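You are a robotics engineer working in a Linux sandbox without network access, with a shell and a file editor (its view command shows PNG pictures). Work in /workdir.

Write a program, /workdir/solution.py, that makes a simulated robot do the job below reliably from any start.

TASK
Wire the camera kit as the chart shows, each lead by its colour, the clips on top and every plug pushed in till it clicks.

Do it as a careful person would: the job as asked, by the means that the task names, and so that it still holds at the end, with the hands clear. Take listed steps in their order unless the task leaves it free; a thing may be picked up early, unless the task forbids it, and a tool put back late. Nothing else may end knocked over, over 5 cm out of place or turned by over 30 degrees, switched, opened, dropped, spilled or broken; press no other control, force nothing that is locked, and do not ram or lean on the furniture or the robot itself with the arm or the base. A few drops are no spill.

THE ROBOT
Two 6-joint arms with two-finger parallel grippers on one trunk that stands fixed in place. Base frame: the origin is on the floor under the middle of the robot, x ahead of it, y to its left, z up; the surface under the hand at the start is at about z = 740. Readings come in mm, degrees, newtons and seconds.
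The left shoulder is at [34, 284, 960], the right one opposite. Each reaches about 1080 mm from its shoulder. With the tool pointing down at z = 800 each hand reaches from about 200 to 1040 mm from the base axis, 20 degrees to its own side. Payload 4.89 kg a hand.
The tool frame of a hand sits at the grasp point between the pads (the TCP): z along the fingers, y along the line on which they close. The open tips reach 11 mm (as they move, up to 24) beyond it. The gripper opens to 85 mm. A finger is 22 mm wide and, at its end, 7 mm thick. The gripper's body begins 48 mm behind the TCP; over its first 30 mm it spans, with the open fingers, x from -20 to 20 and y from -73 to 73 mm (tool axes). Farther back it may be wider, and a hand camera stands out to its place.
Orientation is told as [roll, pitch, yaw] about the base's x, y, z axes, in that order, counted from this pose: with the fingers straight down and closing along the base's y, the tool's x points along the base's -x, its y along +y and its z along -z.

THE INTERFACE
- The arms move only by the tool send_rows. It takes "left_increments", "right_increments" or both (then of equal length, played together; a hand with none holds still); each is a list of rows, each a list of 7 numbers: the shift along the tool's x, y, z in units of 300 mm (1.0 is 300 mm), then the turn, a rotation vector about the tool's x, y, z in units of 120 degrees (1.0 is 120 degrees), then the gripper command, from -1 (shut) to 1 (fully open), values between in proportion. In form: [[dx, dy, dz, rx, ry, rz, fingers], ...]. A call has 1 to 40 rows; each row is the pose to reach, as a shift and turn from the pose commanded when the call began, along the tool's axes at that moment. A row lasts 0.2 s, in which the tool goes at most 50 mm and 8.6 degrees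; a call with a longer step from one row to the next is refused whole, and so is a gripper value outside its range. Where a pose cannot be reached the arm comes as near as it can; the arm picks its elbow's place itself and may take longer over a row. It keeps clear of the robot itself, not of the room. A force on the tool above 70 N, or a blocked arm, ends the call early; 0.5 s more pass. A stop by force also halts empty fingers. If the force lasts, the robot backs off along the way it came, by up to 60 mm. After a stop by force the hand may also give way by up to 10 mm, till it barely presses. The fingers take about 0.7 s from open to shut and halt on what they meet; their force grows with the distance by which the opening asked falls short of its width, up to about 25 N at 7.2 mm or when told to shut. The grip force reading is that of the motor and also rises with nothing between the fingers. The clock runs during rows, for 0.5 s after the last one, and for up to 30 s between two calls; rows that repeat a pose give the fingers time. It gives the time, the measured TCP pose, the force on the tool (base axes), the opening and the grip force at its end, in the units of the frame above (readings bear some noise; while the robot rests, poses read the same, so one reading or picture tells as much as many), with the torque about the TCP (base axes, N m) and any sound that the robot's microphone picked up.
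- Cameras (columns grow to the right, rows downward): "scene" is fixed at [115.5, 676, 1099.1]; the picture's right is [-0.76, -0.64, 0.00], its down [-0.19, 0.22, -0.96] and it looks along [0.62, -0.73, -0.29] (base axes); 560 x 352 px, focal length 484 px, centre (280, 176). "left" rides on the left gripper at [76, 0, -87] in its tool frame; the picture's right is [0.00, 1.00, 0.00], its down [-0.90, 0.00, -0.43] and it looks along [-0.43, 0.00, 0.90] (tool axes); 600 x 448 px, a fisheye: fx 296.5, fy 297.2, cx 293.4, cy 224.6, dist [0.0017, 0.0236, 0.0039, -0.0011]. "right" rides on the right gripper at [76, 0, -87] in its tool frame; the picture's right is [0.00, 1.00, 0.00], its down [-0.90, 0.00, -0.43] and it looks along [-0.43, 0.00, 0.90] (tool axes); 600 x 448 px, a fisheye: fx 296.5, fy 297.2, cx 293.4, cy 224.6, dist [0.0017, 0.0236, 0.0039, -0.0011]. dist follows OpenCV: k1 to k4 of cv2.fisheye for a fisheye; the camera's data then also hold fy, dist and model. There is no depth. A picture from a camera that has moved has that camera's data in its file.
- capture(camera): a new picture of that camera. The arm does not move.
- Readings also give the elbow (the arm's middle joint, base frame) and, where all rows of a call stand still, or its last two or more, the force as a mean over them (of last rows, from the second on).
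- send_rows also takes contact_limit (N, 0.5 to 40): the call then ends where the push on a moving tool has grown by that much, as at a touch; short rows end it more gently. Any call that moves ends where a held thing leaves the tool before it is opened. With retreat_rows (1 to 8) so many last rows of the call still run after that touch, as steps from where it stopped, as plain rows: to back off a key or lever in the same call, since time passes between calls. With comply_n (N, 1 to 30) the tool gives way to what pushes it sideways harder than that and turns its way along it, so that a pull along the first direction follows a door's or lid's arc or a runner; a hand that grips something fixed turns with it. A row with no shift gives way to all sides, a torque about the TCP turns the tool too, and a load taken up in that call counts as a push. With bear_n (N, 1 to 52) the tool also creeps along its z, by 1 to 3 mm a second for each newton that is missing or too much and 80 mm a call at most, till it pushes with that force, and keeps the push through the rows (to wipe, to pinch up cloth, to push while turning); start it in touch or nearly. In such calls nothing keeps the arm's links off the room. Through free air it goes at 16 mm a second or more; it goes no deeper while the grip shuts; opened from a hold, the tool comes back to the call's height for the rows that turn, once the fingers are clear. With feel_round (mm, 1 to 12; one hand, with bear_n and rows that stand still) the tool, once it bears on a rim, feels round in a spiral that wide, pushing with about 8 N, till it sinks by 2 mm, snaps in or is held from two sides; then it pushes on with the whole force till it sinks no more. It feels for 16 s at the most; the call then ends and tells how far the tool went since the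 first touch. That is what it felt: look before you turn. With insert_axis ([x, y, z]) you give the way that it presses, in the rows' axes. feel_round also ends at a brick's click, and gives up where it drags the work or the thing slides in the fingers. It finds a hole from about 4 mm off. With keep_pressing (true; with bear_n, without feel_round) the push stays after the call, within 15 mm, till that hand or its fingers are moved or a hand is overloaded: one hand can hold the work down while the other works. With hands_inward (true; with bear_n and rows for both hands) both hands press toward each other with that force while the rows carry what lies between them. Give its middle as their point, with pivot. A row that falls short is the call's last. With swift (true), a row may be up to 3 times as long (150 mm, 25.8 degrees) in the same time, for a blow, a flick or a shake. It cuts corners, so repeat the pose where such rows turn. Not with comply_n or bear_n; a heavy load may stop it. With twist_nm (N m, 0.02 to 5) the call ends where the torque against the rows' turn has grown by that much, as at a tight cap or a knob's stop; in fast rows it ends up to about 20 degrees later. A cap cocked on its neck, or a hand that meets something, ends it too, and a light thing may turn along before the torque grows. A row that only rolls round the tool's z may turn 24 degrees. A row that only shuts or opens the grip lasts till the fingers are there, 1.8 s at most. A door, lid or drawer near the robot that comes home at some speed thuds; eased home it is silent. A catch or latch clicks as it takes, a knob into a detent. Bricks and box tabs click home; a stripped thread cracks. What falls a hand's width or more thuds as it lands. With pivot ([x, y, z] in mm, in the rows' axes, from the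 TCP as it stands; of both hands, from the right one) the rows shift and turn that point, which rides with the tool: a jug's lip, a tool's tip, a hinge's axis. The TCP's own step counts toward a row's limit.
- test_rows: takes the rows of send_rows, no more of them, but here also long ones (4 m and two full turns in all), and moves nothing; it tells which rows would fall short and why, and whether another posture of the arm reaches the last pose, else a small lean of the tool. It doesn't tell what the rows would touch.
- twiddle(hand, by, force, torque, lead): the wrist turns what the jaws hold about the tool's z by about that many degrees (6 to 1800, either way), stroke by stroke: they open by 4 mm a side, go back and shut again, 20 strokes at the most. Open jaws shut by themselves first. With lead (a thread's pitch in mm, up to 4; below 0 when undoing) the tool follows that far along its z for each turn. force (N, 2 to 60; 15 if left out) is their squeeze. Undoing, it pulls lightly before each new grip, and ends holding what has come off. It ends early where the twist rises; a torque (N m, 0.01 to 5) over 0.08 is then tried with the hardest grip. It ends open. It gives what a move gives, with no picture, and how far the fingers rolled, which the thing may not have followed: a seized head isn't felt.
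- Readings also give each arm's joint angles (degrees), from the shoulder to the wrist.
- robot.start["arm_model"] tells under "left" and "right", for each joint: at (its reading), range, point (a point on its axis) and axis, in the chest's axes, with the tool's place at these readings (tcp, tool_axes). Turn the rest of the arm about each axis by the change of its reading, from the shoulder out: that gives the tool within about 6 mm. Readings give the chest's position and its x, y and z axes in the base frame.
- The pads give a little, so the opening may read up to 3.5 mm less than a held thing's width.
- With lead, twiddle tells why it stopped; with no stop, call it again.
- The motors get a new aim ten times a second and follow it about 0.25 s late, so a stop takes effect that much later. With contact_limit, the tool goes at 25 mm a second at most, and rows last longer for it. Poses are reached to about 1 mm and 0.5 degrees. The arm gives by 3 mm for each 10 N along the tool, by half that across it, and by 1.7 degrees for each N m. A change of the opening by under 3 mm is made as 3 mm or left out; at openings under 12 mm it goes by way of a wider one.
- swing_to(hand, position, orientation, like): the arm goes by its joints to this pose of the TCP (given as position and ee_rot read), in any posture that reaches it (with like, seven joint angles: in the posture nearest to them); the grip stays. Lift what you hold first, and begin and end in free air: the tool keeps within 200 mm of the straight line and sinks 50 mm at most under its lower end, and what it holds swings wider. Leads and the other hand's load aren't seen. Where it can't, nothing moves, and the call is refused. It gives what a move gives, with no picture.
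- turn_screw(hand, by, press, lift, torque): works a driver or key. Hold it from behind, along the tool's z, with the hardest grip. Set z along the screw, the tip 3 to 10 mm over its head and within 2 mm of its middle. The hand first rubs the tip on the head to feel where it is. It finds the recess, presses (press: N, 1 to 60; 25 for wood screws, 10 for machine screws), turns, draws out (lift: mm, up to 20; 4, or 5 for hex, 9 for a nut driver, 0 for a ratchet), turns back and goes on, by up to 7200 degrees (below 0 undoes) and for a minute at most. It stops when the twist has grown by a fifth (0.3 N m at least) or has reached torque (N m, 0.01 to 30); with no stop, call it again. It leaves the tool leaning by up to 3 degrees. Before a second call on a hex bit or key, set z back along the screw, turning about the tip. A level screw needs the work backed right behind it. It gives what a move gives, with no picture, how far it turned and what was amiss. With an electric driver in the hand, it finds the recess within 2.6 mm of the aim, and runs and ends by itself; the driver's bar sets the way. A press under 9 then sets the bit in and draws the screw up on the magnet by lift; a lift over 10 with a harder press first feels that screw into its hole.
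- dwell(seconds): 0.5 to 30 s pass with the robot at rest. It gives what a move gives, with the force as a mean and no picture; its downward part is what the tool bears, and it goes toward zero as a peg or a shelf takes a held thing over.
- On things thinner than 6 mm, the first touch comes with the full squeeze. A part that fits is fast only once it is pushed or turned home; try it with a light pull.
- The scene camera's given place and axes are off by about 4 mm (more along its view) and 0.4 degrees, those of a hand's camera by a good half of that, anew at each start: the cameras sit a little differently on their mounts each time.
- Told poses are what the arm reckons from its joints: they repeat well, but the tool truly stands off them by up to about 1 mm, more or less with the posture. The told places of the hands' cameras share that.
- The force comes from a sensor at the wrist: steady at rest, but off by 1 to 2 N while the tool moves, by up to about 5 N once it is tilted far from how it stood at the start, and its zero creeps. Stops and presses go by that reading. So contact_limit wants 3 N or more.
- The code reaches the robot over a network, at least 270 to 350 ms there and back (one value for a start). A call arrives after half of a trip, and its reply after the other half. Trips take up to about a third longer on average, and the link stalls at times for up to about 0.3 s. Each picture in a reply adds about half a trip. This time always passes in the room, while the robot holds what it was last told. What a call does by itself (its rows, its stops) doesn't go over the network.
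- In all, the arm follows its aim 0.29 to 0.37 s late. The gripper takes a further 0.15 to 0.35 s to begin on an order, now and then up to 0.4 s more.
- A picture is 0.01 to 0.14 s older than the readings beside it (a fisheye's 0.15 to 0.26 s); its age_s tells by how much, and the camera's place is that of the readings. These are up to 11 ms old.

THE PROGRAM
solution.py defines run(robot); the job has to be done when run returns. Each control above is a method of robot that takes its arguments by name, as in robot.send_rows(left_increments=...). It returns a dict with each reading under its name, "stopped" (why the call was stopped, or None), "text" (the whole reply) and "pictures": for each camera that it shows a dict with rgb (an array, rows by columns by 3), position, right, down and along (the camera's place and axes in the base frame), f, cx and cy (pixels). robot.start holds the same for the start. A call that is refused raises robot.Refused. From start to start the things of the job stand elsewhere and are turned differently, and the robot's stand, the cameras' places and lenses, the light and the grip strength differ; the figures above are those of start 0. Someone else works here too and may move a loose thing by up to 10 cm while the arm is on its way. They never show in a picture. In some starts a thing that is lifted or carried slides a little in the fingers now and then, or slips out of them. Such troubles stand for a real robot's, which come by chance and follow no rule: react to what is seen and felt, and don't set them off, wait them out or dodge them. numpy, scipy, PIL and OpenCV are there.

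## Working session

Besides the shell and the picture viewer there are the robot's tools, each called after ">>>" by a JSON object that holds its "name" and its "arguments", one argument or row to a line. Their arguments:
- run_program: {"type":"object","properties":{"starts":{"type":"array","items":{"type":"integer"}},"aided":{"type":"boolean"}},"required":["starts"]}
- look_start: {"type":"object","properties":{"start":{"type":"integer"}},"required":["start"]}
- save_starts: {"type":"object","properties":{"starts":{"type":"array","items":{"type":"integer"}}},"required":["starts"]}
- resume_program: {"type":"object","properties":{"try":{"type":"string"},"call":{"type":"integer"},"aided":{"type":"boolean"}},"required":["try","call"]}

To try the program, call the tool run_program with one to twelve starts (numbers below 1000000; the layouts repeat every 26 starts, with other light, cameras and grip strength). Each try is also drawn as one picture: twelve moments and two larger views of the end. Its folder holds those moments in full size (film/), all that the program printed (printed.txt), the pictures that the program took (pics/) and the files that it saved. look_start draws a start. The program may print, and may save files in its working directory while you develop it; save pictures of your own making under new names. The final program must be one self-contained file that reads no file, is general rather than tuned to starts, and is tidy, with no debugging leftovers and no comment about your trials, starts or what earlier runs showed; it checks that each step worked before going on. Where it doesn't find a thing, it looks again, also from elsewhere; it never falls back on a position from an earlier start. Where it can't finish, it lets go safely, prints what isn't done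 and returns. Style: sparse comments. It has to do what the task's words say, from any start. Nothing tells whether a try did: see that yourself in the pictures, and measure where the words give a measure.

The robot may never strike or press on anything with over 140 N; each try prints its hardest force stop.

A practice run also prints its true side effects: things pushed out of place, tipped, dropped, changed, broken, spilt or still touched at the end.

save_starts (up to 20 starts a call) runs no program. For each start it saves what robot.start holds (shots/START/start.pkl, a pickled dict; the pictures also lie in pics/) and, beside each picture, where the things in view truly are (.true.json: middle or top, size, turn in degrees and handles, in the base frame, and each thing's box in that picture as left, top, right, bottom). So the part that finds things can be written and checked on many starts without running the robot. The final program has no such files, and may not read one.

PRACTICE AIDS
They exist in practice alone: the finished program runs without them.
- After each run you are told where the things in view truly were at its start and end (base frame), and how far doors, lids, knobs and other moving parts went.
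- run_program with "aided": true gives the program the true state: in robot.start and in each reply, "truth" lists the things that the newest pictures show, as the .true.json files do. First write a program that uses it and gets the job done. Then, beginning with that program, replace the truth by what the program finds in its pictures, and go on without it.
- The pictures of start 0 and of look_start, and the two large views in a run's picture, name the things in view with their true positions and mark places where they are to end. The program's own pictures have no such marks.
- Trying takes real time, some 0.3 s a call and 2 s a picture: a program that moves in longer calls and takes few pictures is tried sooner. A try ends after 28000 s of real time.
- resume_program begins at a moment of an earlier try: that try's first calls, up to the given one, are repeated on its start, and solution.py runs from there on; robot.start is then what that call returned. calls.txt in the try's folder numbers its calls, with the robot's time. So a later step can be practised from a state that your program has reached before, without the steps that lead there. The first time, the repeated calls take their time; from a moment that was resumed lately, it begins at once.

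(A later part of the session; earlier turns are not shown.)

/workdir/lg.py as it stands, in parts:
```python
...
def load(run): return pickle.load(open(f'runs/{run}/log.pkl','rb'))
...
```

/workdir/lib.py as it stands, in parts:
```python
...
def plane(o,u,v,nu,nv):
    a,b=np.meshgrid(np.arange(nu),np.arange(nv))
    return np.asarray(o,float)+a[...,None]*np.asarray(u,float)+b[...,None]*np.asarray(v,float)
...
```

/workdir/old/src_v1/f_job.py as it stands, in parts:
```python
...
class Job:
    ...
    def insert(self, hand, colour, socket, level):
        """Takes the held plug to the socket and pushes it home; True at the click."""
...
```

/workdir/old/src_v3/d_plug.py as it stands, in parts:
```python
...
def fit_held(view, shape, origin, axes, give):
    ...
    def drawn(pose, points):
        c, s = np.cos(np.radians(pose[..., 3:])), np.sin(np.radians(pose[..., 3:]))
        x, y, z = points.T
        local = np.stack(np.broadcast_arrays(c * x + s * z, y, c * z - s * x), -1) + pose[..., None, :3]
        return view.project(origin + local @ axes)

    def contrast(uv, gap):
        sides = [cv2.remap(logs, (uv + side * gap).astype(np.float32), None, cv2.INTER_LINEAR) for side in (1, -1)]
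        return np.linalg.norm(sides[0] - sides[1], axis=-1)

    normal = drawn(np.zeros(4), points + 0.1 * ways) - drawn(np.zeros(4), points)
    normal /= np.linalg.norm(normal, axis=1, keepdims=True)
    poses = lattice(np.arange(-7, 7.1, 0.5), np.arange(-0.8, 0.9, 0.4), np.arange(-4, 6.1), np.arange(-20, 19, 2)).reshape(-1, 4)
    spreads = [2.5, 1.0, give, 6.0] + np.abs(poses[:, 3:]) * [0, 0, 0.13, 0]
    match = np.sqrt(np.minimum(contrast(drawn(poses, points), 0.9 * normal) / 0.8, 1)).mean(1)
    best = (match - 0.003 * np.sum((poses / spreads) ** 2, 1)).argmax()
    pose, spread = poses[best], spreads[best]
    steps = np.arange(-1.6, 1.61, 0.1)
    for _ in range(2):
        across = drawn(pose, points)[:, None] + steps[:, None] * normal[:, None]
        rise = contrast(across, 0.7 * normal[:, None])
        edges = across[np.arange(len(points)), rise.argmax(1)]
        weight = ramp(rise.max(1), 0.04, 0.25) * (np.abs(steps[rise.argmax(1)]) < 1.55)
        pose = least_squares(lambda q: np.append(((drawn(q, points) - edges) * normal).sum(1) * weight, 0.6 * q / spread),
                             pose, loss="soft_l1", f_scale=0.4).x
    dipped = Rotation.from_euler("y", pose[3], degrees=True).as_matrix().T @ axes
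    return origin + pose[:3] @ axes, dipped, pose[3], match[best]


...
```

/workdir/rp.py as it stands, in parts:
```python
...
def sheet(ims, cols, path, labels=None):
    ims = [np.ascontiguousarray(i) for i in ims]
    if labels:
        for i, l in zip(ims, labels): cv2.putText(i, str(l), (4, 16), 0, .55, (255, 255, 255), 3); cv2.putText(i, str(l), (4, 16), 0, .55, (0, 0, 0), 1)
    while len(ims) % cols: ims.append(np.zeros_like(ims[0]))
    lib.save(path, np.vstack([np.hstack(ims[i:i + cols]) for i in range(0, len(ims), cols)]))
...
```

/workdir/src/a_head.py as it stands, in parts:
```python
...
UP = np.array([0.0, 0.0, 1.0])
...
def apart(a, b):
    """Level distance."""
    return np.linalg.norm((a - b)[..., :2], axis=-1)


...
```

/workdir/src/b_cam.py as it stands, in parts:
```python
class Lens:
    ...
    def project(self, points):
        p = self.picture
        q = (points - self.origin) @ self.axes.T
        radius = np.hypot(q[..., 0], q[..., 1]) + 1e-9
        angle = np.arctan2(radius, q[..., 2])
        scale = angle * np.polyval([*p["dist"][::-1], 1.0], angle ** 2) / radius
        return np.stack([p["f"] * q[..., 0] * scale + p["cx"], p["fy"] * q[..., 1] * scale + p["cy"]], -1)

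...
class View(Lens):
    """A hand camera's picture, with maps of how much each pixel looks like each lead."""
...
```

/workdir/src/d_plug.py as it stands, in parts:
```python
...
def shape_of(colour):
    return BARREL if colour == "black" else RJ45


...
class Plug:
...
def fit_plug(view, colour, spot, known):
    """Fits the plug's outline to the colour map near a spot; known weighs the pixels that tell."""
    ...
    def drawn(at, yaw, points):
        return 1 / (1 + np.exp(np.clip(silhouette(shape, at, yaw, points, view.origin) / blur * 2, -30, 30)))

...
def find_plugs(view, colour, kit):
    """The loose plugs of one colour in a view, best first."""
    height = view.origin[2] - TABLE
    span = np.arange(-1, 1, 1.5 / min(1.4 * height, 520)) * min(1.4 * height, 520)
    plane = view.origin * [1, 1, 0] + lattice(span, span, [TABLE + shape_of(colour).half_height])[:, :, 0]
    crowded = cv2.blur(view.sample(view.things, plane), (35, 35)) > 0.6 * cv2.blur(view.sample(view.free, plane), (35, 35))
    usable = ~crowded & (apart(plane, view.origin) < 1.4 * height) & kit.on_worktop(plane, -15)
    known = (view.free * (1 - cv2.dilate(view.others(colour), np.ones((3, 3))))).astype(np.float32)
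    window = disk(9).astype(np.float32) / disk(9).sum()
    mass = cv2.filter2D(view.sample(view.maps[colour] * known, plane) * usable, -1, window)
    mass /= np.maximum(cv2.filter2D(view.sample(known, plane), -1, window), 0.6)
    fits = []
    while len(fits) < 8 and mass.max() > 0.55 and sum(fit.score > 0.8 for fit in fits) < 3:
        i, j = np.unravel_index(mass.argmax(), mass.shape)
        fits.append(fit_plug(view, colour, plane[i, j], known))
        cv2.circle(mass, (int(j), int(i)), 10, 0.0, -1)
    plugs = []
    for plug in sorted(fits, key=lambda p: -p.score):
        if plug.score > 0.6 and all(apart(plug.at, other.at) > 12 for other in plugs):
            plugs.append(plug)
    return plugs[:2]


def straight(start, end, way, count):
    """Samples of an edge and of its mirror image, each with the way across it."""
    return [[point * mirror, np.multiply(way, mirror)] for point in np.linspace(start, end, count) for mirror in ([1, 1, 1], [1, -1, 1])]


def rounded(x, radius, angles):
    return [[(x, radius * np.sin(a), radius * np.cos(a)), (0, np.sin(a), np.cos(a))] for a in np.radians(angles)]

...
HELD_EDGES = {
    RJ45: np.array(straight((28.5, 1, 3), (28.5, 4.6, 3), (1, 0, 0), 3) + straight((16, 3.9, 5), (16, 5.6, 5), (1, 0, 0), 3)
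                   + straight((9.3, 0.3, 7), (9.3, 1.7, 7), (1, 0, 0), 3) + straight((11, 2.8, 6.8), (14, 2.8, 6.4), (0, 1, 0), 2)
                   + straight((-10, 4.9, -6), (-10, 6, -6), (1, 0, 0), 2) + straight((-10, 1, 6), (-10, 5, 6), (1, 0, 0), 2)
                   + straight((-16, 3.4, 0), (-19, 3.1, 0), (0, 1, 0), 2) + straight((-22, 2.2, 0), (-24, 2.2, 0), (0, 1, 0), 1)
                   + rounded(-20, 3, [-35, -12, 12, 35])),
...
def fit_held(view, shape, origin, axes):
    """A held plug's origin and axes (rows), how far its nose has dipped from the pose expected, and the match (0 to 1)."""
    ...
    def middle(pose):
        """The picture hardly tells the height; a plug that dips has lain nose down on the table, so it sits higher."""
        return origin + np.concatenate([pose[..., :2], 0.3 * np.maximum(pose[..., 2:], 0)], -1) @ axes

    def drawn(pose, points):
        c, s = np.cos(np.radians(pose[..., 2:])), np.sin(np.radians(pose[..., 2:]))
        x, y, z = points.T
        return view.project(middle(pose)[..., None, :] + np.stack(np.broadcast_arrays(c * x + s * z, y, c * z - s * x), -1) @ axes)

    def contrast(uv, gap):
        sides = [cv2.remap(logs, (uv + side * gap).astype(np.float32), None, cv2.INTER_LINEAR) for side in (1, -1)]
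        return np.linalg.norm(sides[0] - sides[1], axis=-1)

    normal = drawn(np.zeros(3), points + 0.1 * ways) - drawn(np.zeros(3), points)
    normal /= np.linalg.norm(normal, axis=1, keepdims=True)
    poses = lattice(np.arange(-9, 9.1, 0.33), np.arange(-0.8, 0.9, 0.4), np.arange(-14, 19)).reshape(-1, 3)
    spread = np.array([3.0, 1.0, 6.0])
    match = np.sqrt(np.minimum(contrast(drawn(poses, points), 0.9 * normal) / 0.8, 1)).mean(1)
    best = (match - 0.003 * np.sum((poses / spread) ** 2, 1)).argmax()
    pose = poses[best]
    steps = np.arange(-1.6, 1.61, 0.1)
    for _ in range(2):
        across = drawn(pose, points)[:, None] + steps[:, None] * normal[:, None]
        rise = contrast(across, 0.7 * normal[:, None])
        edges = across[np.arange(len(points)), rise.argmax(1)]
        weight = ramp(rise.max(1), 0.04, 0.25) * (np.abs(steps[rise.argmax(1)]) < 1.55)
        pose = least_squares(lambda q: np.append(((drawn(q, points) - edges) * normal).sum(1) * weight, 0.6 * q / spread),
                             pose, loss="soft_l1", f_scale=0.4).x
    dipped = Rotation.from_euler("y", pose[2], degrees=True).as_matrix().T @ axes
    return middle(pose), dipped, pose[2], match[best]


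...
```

```bash
cd /workdir && python3 - <<'E'
def sub(f,a,b):
    t=open(f).read(); assert t.count(a)==1,(f,a,t.count(a)); open(f,'w').write(t.replace(a,b))
def between(f,a,b,new):
    t=open(f).read(); i=t.index(a); j=t.index(b,i); open(f,'w').write(t[:i]+new+t[j:])
f='src/d_plug.py'
between(f,'    fits = []\n','def straight','''    plugs = []
    for _ in range(8):
        if mass.max() < 0.55 or sum(plug.score > 0.8 for plug in plugs) == 2:
            break
        i, j = np.unravel_index(mass.argmax(), mass.shape)
        cv2.circle(mass, (int(j), int(i)), 10, 0.0, -1)
        fit = fit_plug(view, colour, plane[i, j], known)
        rivals = [plug for plug in plugs if apart(plug.at, fit.at) < 12]
        if fit.score > max([0.6] + [plug.score for plug in rivals]):
            plugs = [plug for plug in plugs if plug not in rivals] + [fit]
    return sorted(plugs, key=lambda plug: -plug.score)[:2]


''')
sub(f,'np.concatenate([pose[..., :2], 0.3 * np.maximum(pose[..., 2:], 0)], -1) @ axes','(pose[..., :3] + 0.3 * np.maximum(pose[..., 3:], 0) * UP) @ axes')
sub(f,'np.cos(np.radians(pose[..., 2:])), np.sin(np.radians(pose[..., 2:]))','np.cos(np.radians(pose[..., 3:])), np.sin(np.radians(pose[..., 3:]))')
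sub(f,'drawn(np.zeros(3), points + 0.1 * ways) - drawn(np.zeros(3), points)','drawn(np.zeros(4), points + 0.1 * ways) - drawn(np.zeros(4), points)')
sub(f,'''np.arange(-9, 9.1, 0.33), np.arange(-0.8, 0.9, 0.4), np.arange(-14, 19)).reshape(-1, 3)
    spread = np.array([3.0, 1.0, 6.0])
''','''np.arange(-9, 9.1, 0.5), np.arange(-0.8, 0.9, 0.4), [-1, 0, 1, 2], np.arange(-14, 19, 1.5)).reshape(-1, 4)
''')
sub(f,'np.sum((poses / spread) ** 2, 1)','np.sum((poses / [3.0, 1.0, 0.8, 6.0]) ** 2, 1)')
sub(f,'0.6 * q / spread)','q / [5.0, 1.7, 0.33, 10.0])')
sub(f,'"y", pose[2], degrees','"y", pose[3], degrees')
sub(f,'dipped, pose[2], match','dipped, pose[3], match')
E
python3 t18.py "[0]"; python3 - <<'E'
import sys; sys.path.insert(0,'/workdir')
from rp import *
D = pickle.load(open('/workdir/v/held3.pkl', 'rb')); ims=[]
for d in D:
    if (d['run'],d['call']) in [('016_start17',17),('016_start24',65),('017_start33',17)]:
        v=View(d['picture'], d['origin'], d['axes']); sh=shape_of(d['colour'])
        o0=d['tcp']+d['tool']@d['o']; a0=d['ax']@d['tool'].T
        o,ax,dip,m=fit_held(v,sh,o0,a0); print(d['truth'],dip,m,d['h'],d['w'],(o-o0).round(1))
        im=cv2.resize(d['picture']['rgb'][218:338,220:380],None,fx=4,fy=4,interpolation=cv2.INTER_CUBIC)
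        for u in v.project(o+HELD_EDGES[sh][:,0]@ax): cv2.circle(im,(int((u[0]-220+.5)*4),int((u[1]-218+.5)*4)),2,(255,0,255),-1)
        ims.append(im[::-1,::-1])
sheet(ims,3,'/workdir/v/s.png')
E
```

```text
0
   rj 178 of 180 mean [ 0.64 -0.03 -0.08 -0.73] sd [3.61 0.53 0.5  0.72] z range [-2.9 -1.1  1.   1.1  1.2]
   rj raised 19 of 19 mean [ 0.56 -0.06 -0.3  -0.94] sd [0.64 0.64 0.46 0.69] z range [-0.9 -0.9  0.2  0.3  0.8]
   barrel 53 of 53 mean [-0.4  -0.09  0.1  -0.38] sd [0.8  0.45 0.52 0.84] z range [-2.2 -0.6  0.8  1.   1.3]
   bad [('start17', 17, -2.9, -4), ('start28', 345, 3.5, -14), ('start28', 388, 3.9, -13)] 3
   side [('start28', 302, 1)] match [0.54 0.59 0.59 0.6  0.62 0.64]
{'name': 'blue plug', 'centre': [783.0, -154.0, 770.0], 'size': [14.0, 13.0, 49.0], 'yaw': -91.0, 'tilt': 91, 'foot_top_z': [763.0, 777.0]} -4.587973785451294 0.8240558 0.3 13.9 [3.2 0.3 0.2]
{'name': 'green plug', 'centre': [801.0, 81.0, 767.0], 'size': [14.0, 13.0, 49.0], 'yaw': -89.0, 'tilt': 89, 'foot_top_z': [760.0, 774.0]} -0.8326409861210905 0.6327561 4.9 14.4 [12.8 -0.3 -0.1]
{'name': 'green plug', 'centre': [837.0, 108.0, 766.0], 'size': [14.0, 13.0, 49.0], 'yaw': -90.0, 'tilt': 91, 'foot_top_z': [759.0, 773.0]} -1.457838376722514 0.78848433 0.4 14.0 [-0.5 -0.   0.2]
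```

View /workdir/v/s.png

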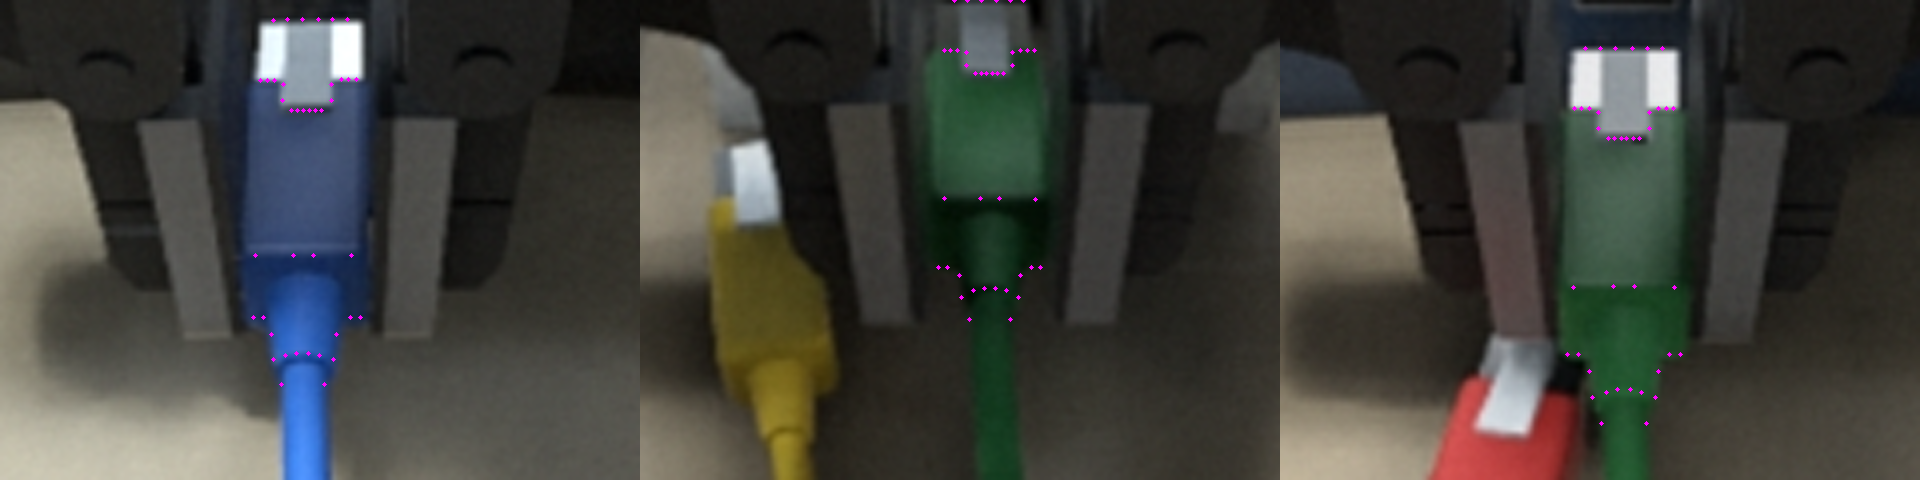

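```bash
cd /workdir && wc -l src/* && cat build.sh && cat src/a_head.py src/b_cam.py
```

```text
   90 src/a_head.py
  119 src/b_cam.py
  122 src/c_kit.py
  205 src/d_plug.py
   98 src/e_surface.py
  181 src/f_hand.py
  558 src/g_job.py
   38 src/z_log.py
 1411 total
#!/bin/bash
cd /workdir
if [ "$1" = final ]; then cat src/[a-y]_*.py | grep -v '# dbg$' > solution.py; else cat src/[a-y]_*.py src/z_log.py > solution.py; fi
python3 -m py_compile solution.py && wc -l solution.py
"""Wires the camera kit: five leads, each from its device to the switch, as on the chart.

Units are mm and degrees. The kit's axes run into the sockets, to the left and up from the table.
"""
from dataclasses import dataclass
from itertools import permutations, product

import cv2
import numpy as np
from scipy.ndimage import map_coordinates
from scipy.optimize import least_squares
from scipy.spatial.transform import Rotation

# Each lead's sockets, the left one first.
CHART = {
    "red": ("DOOR", "port 1"),
    "yellow": ("YARD", "port 2"),
    "green": ("TILL", "port 4"),
    "blue": ("UPLINK", "RECORDER"),
    "black": ("DC IN", "SUPPLY"),
}

# The kit's front, counted to the left from the switch's port 1.
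SOCKETS = {"DOOR": 294.0, "YARD": 190.0, "TILL": 86.0, "port 1": 0.0, "port 2": -29.0, "port 4": -87.0,
           "UPLINK": -116.3, "DC IN": -152.5, "RECORDER": -250.0, "SUPPLY": -437.5}
# Right end, left end, depth, and the front's lightness and blueness against the table.
CASES = [(252, 336, 84, 0.0, 0.25), (148, 232, 84, 0.0, 0.25), (44, 128, 84, 0.0, 0.25),
         (-172, 20.5, 90, -0.9, 0.9), (-363, -196, 110, -1.2, 0.25), (-481, -393, 110, -0.3, 0.35)]
CASE_HEIGHT = 50.0
DOME_TOP = 100.0
SOCKET_HEIGHT = 26.0

TABLE = 740.0
# The part of the table that leads may lie on, in the kit's axes.
WORKTOP = np.array([[-500.0, -660.0], [70.0, 510.0]])
# A lead's length between the points that the fingers take.
LEAD = 435.0
CABLE = 4.4

# The point between the shut pads that takes a plug's axis, and the fingertips, in the tool frame.
PINCH = np.array([0.0, 0.0, 18.3])
TIP = 24.3
NARROW = 20.0
HOVER = 118.0
LEANS = (-5.0, -14.0)
CAMERA_AT = np.array([76.0, 0.0, -87.0])
CAMERA_AXES = np.array([[0.0, 1.0, 0.0], [-0.9026, 0.0, -0.4305], [-0.4305, 0.0, 0.9026]])
UP = np.array([0.0, 0.0, 1.0])
FINGERS_DOWN = np.diag([-1.0, 1.0, -1.0])


def orientation(yaw, lean, roll=0.0):
    return Rotation.from_euler("xyz", [roll, lean, yaw], degrees=True).as_matrix() @ FINGERS_DOWN


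def heading(yaw):
    """Level unit vectors ahead and to the left."""
    c, s = np.cos(np.radians(yaw)), np.sin(np.radians(yaw))
    return np.array([c, s, 0.0]), np.array([-s, c, 0.0])


def wrap(angle, period=360.0):
    return (angle + period / 2) % period - period / 2


def ramp(value, low, high):
    return np.clip((value - low) / (high - low), 0.0, 1.0)


def lattice(*axes):
    return np.stack(np.meshgrid(*axes, indexing="ij"), -1).astype(float)


def at_height(point, height):
    return np.array([point[0], point[1], TABLE + height])


def apart(a, b):
    """Level distance."""
    return np.linalg.norm((a - b)[..., :2], axis=-1)


def disk(size):
    return cv2.getStructuringElement(cv2.MORPH_ELLIPSE, (size, size))


def pixels(image, uv, order=1):
    return map_coordinates(image, [uv[..., 1], uv[..., 0]], order=order, mode="nearest")


class Lens:
    """A fisheye camera at a pose."""

    def __init__(self, picture, origin, axes):
        self.picture, self.origin, self.axes = picture, origin, axes

    def project(self, points):
        p = self.picture
        q = (points - self.origin) @ self.axes.T
        radius = np.hypot(q[..., 0], q[..., 1]) + 1e-9
        angle = np.arctan2(radius, q[..., 2])
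        scale = angle * np.polyval([*p["dist"][::-1], 1.0], angle ** 2) / radius
        return np.stack([p["f"] * q[..., 0] * scale + p["cx"], p["fy"] * q[..., 1] * scale + p["cy"]], -1)

    def sample(self, image, points, outside=0.0):
        uv = self.project(points).astype(np.float32)
        return cv2.remap(image, uv[..., 0], uv[..., 1], cv2.INTER_LINEAR, borderValue=outside)

    def outline(self, points):
        return cv2.convexHull(np.clip(self.project(points), -2000, 2000).round().astype(np.int32).reshape(-1, 2))


# Edges of an open pad in the tool frame, y from its face: ends, way to the brighter side, samples.
PAD_EDGES = [((-10.9, 0, -19), (-10.9, 0, 3), (-1, 0, 0), 8), ((-5, 0, 10.8), (6, 0, 10.8), (0, 0, 1), 5),
             ((11, 2.1, -21), (11, 2.1, 6), (0, 1, 0), 8), ((11, 7.4, -21), (11, 7.4, -2), (0, -1, 0), 6),
             ((11, 3.4, -25.6), (11, 6.1, -25.6), (0, 0, 1), 4), ((10.5, 0.5, 9.6), (10.5, 1.3, 9.6), (0, 0, 1), 3)]


def locate_camera(picture, opening):
    """The camera's place in the tool frame from the open pads' edges, and how well they match (0 to 1)."""
    points, bright, along = [], [], []
    for mirror in ([1, 1, 1], [1, -1, 1]):
        for start, end, way, count in PAD_EDGES:
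            points += list((np.linspace(start, end, count) + [0, opening / 2, 0]) * mirror)
            bright += [np.multiply(way, mirror)] * count
            along += [np.subtract(end, start) * mirror] * count
    points = np.array(points)
    lens = Lens(picture, CAMERA_AT, CAMERA_AXES)
    uv = lens.project(points)
    normal = (lens.project(points + 0.01 * np.array(along)) - uv)[:, ::-1] * [-1, 1]
    normal *= np.sign(((lens.project(points + 0.1 * np.array(bright)) - uv) * normal).sum(1))[:, None]
    normal /= np.linalg.norm(normal, axis=1, keepdims=True)

    grey = cv2.GaussianBlur(picture["rgb"].astype(np.float32).mean(2), (0, 0), 0.8)
    light = np.log(grey + 15)
    span = np.arange(-8, 8.1, 0.5)
    shifts = lattice(span, span, span).reshape(-1, 1, 3)
    uv = lens.project(points - shifts)
    score = np.clip(pixels(light, uv + 1.3 * normal) - pixels(light, uv - 1.3 * normal), -0.3, 0.3).mean(1) / 0.3
    shift = shifts[score.argmax(), 0]

    steps = np.arange(-2.5, 2.51, 0.1)
    across = lens.project(points - shift)[:, None] + steps[:, None] * normal[:, None]
    rise = pixels(grey, across + 0.7 * normal[:, None], 3) - pixels(grey, across - 0.7 * normal[:, None], 3)
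    edges = across[np.arange(len(points)), rise.argmax(1)]
    clear = rise.max(1) > 3
    fit = least_squares(lambda s: ((lens.project(points - s) - edges) * normal).sum(1) * clear,
                        shift, loss="soft_l1", f_scale=0.3)
    return CAMERA_AT + fit.x, score.max()


class View(Lens):
    """A hand camera's picture, with maps of how much each pixel looks like each lead."""

    # Direction of each colour from the table's, in log(R/G) and log(B/G), and how far it has to lie.
    HUES = {"red": (12, 0.14, 0.34), "yellow": (-92, 0.08, 0.18), "green": (-158, 0.14, 0.34), "blue": (135, 0.38, 0.56)}
    NARROW_GRIPPER = np.array([(243, 236), (344, 236), (372, 284), (440, 300), (530, 448), (57, 448), (147, 300), (215, 284)])

    def __init__(self, picture, origin, axes):
        super().__init__(picture, origin, axes)
        rgb = picture["rgb"]
        logs = np.log(cv2.GaussianBlur(rgb.astype(np.float32), (0, 0), 0.7) + 8)
        self.light = np.log(cv2.GaussianBlur(rgb.astype(np.float32).mean(2), (0, 0), 0.6) + 10)
        self.pallor = np.log(rgb.min(2).astype(np.float32) + 12)
        rows, columns = np.indices(rgb.shape[:2])
        self.free = (np.hypot(columns - picture["cx"], rows - picture["cy"]) < 325).astype(np.float32)
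        cv2.fillPoly(self.free, [self.NARROW_GRIPPER], 0.0)
        self.open = self.free.copy()  # dbg
        self.chroma = logs[..., [0, 2]] - logs[..., 1:2]
        self.maps = self.unmasked = self.things = self.white = None

    def classify(self, hidden):
        """Works out the colour maps; hidden lists point sets whose outlines aren't table."""
        for points in hidden:
            cv2.fillConvexPoly(self.free, self.outline(points), 0.0)
        free = self.free > 0
        if free.sum() < 1000:
            free = np.ones_like(free)
        chroma = self.chroma - np.median(self.chroma[free], axis=0)
        plain = (free & (np.linalg.norm(chroma, axis=2) < 0.09)).astype(np.float32)
        weight = cv2.GaussianBlur(plain, (0, 0), 12) + 1e-3
        chroma -= cv2.GaussianBlur(chroma * plain[..., None], (0, 0), 12) / weight[..., None]
        weight = cv2.GaussianBlur(plain, (0, 0), 7) + 1e-4
        dark = (cv2.GaussianBlur(self.light * plain, (0, 0), 7) + 1e-4 * np.median(self.light[free])) / weight - self.light

        size = np.linalg.norm(chroma, axis=2)
        hue = np.degrees(np.arctan2(chroma[..., 1], chroma[..., 0]))
        maps = {}
        for name, (way, low, high) in self.HUES.items():
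            strength = size * ramp(np.abs(wrap(hue - way)), 40, 25)
            peak = np.clip(cv2.dilate(strength, np.ones((5, 5))), 1e-3, 0.7)
            maps[name] = ramp(strength / peak, 0.25, 0.6) * ramp(peak, low, high)
        coloured = cv2.dilate(np.max(list(maps.values()), 0), np.ones((5, 5)))
        bluish = (chroma[..., 1] - chroma[..., 0]) / np.sqrt(2)
        ridge = cv2.morphologyEx(self.light, cv2.MORPH_BLACKHAT, disk(9))
        maps["black"] = np.max([ramp(dark, 0.05, 0.3) * ramp(bluish, 0.02, 0.1), ramp(dark, 0.7, 1.0), ramp(ridge, 0.27, 0.55)], 0) * (1 - coloured)
        lead = np.max(list(maps.values()), 0)
        self.things = (np.maximum(ramp(size, 0.08, 0.18), lead) * self.free).astype(np.float32)
        # Glare and clips leave pale gaps in a plug's colour.
        pale = ramp(size, 0.06, 0.14) * (1 - lead)
        self.maps = {name: ((m + pale * cv2.morphologyEx(m * self.free, cv2.MORPH_CLOSE, disk(19))) * self.free).astype(np.float32)
                     for name, m in maps.items()}
        self.unmasked = {name: m.astype(np.float32) for name, m in maps.items()}
        self.white = (ramp(bluish, 0.03, 0.12) * ramp(size, 0.6, 0.45) * ramp(dark, 0.7, 0.35)).astype(np.float32)

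    def others(self, colour):
        return np.max([m for name, m in self.maps.items() if name != colour], 0)
```

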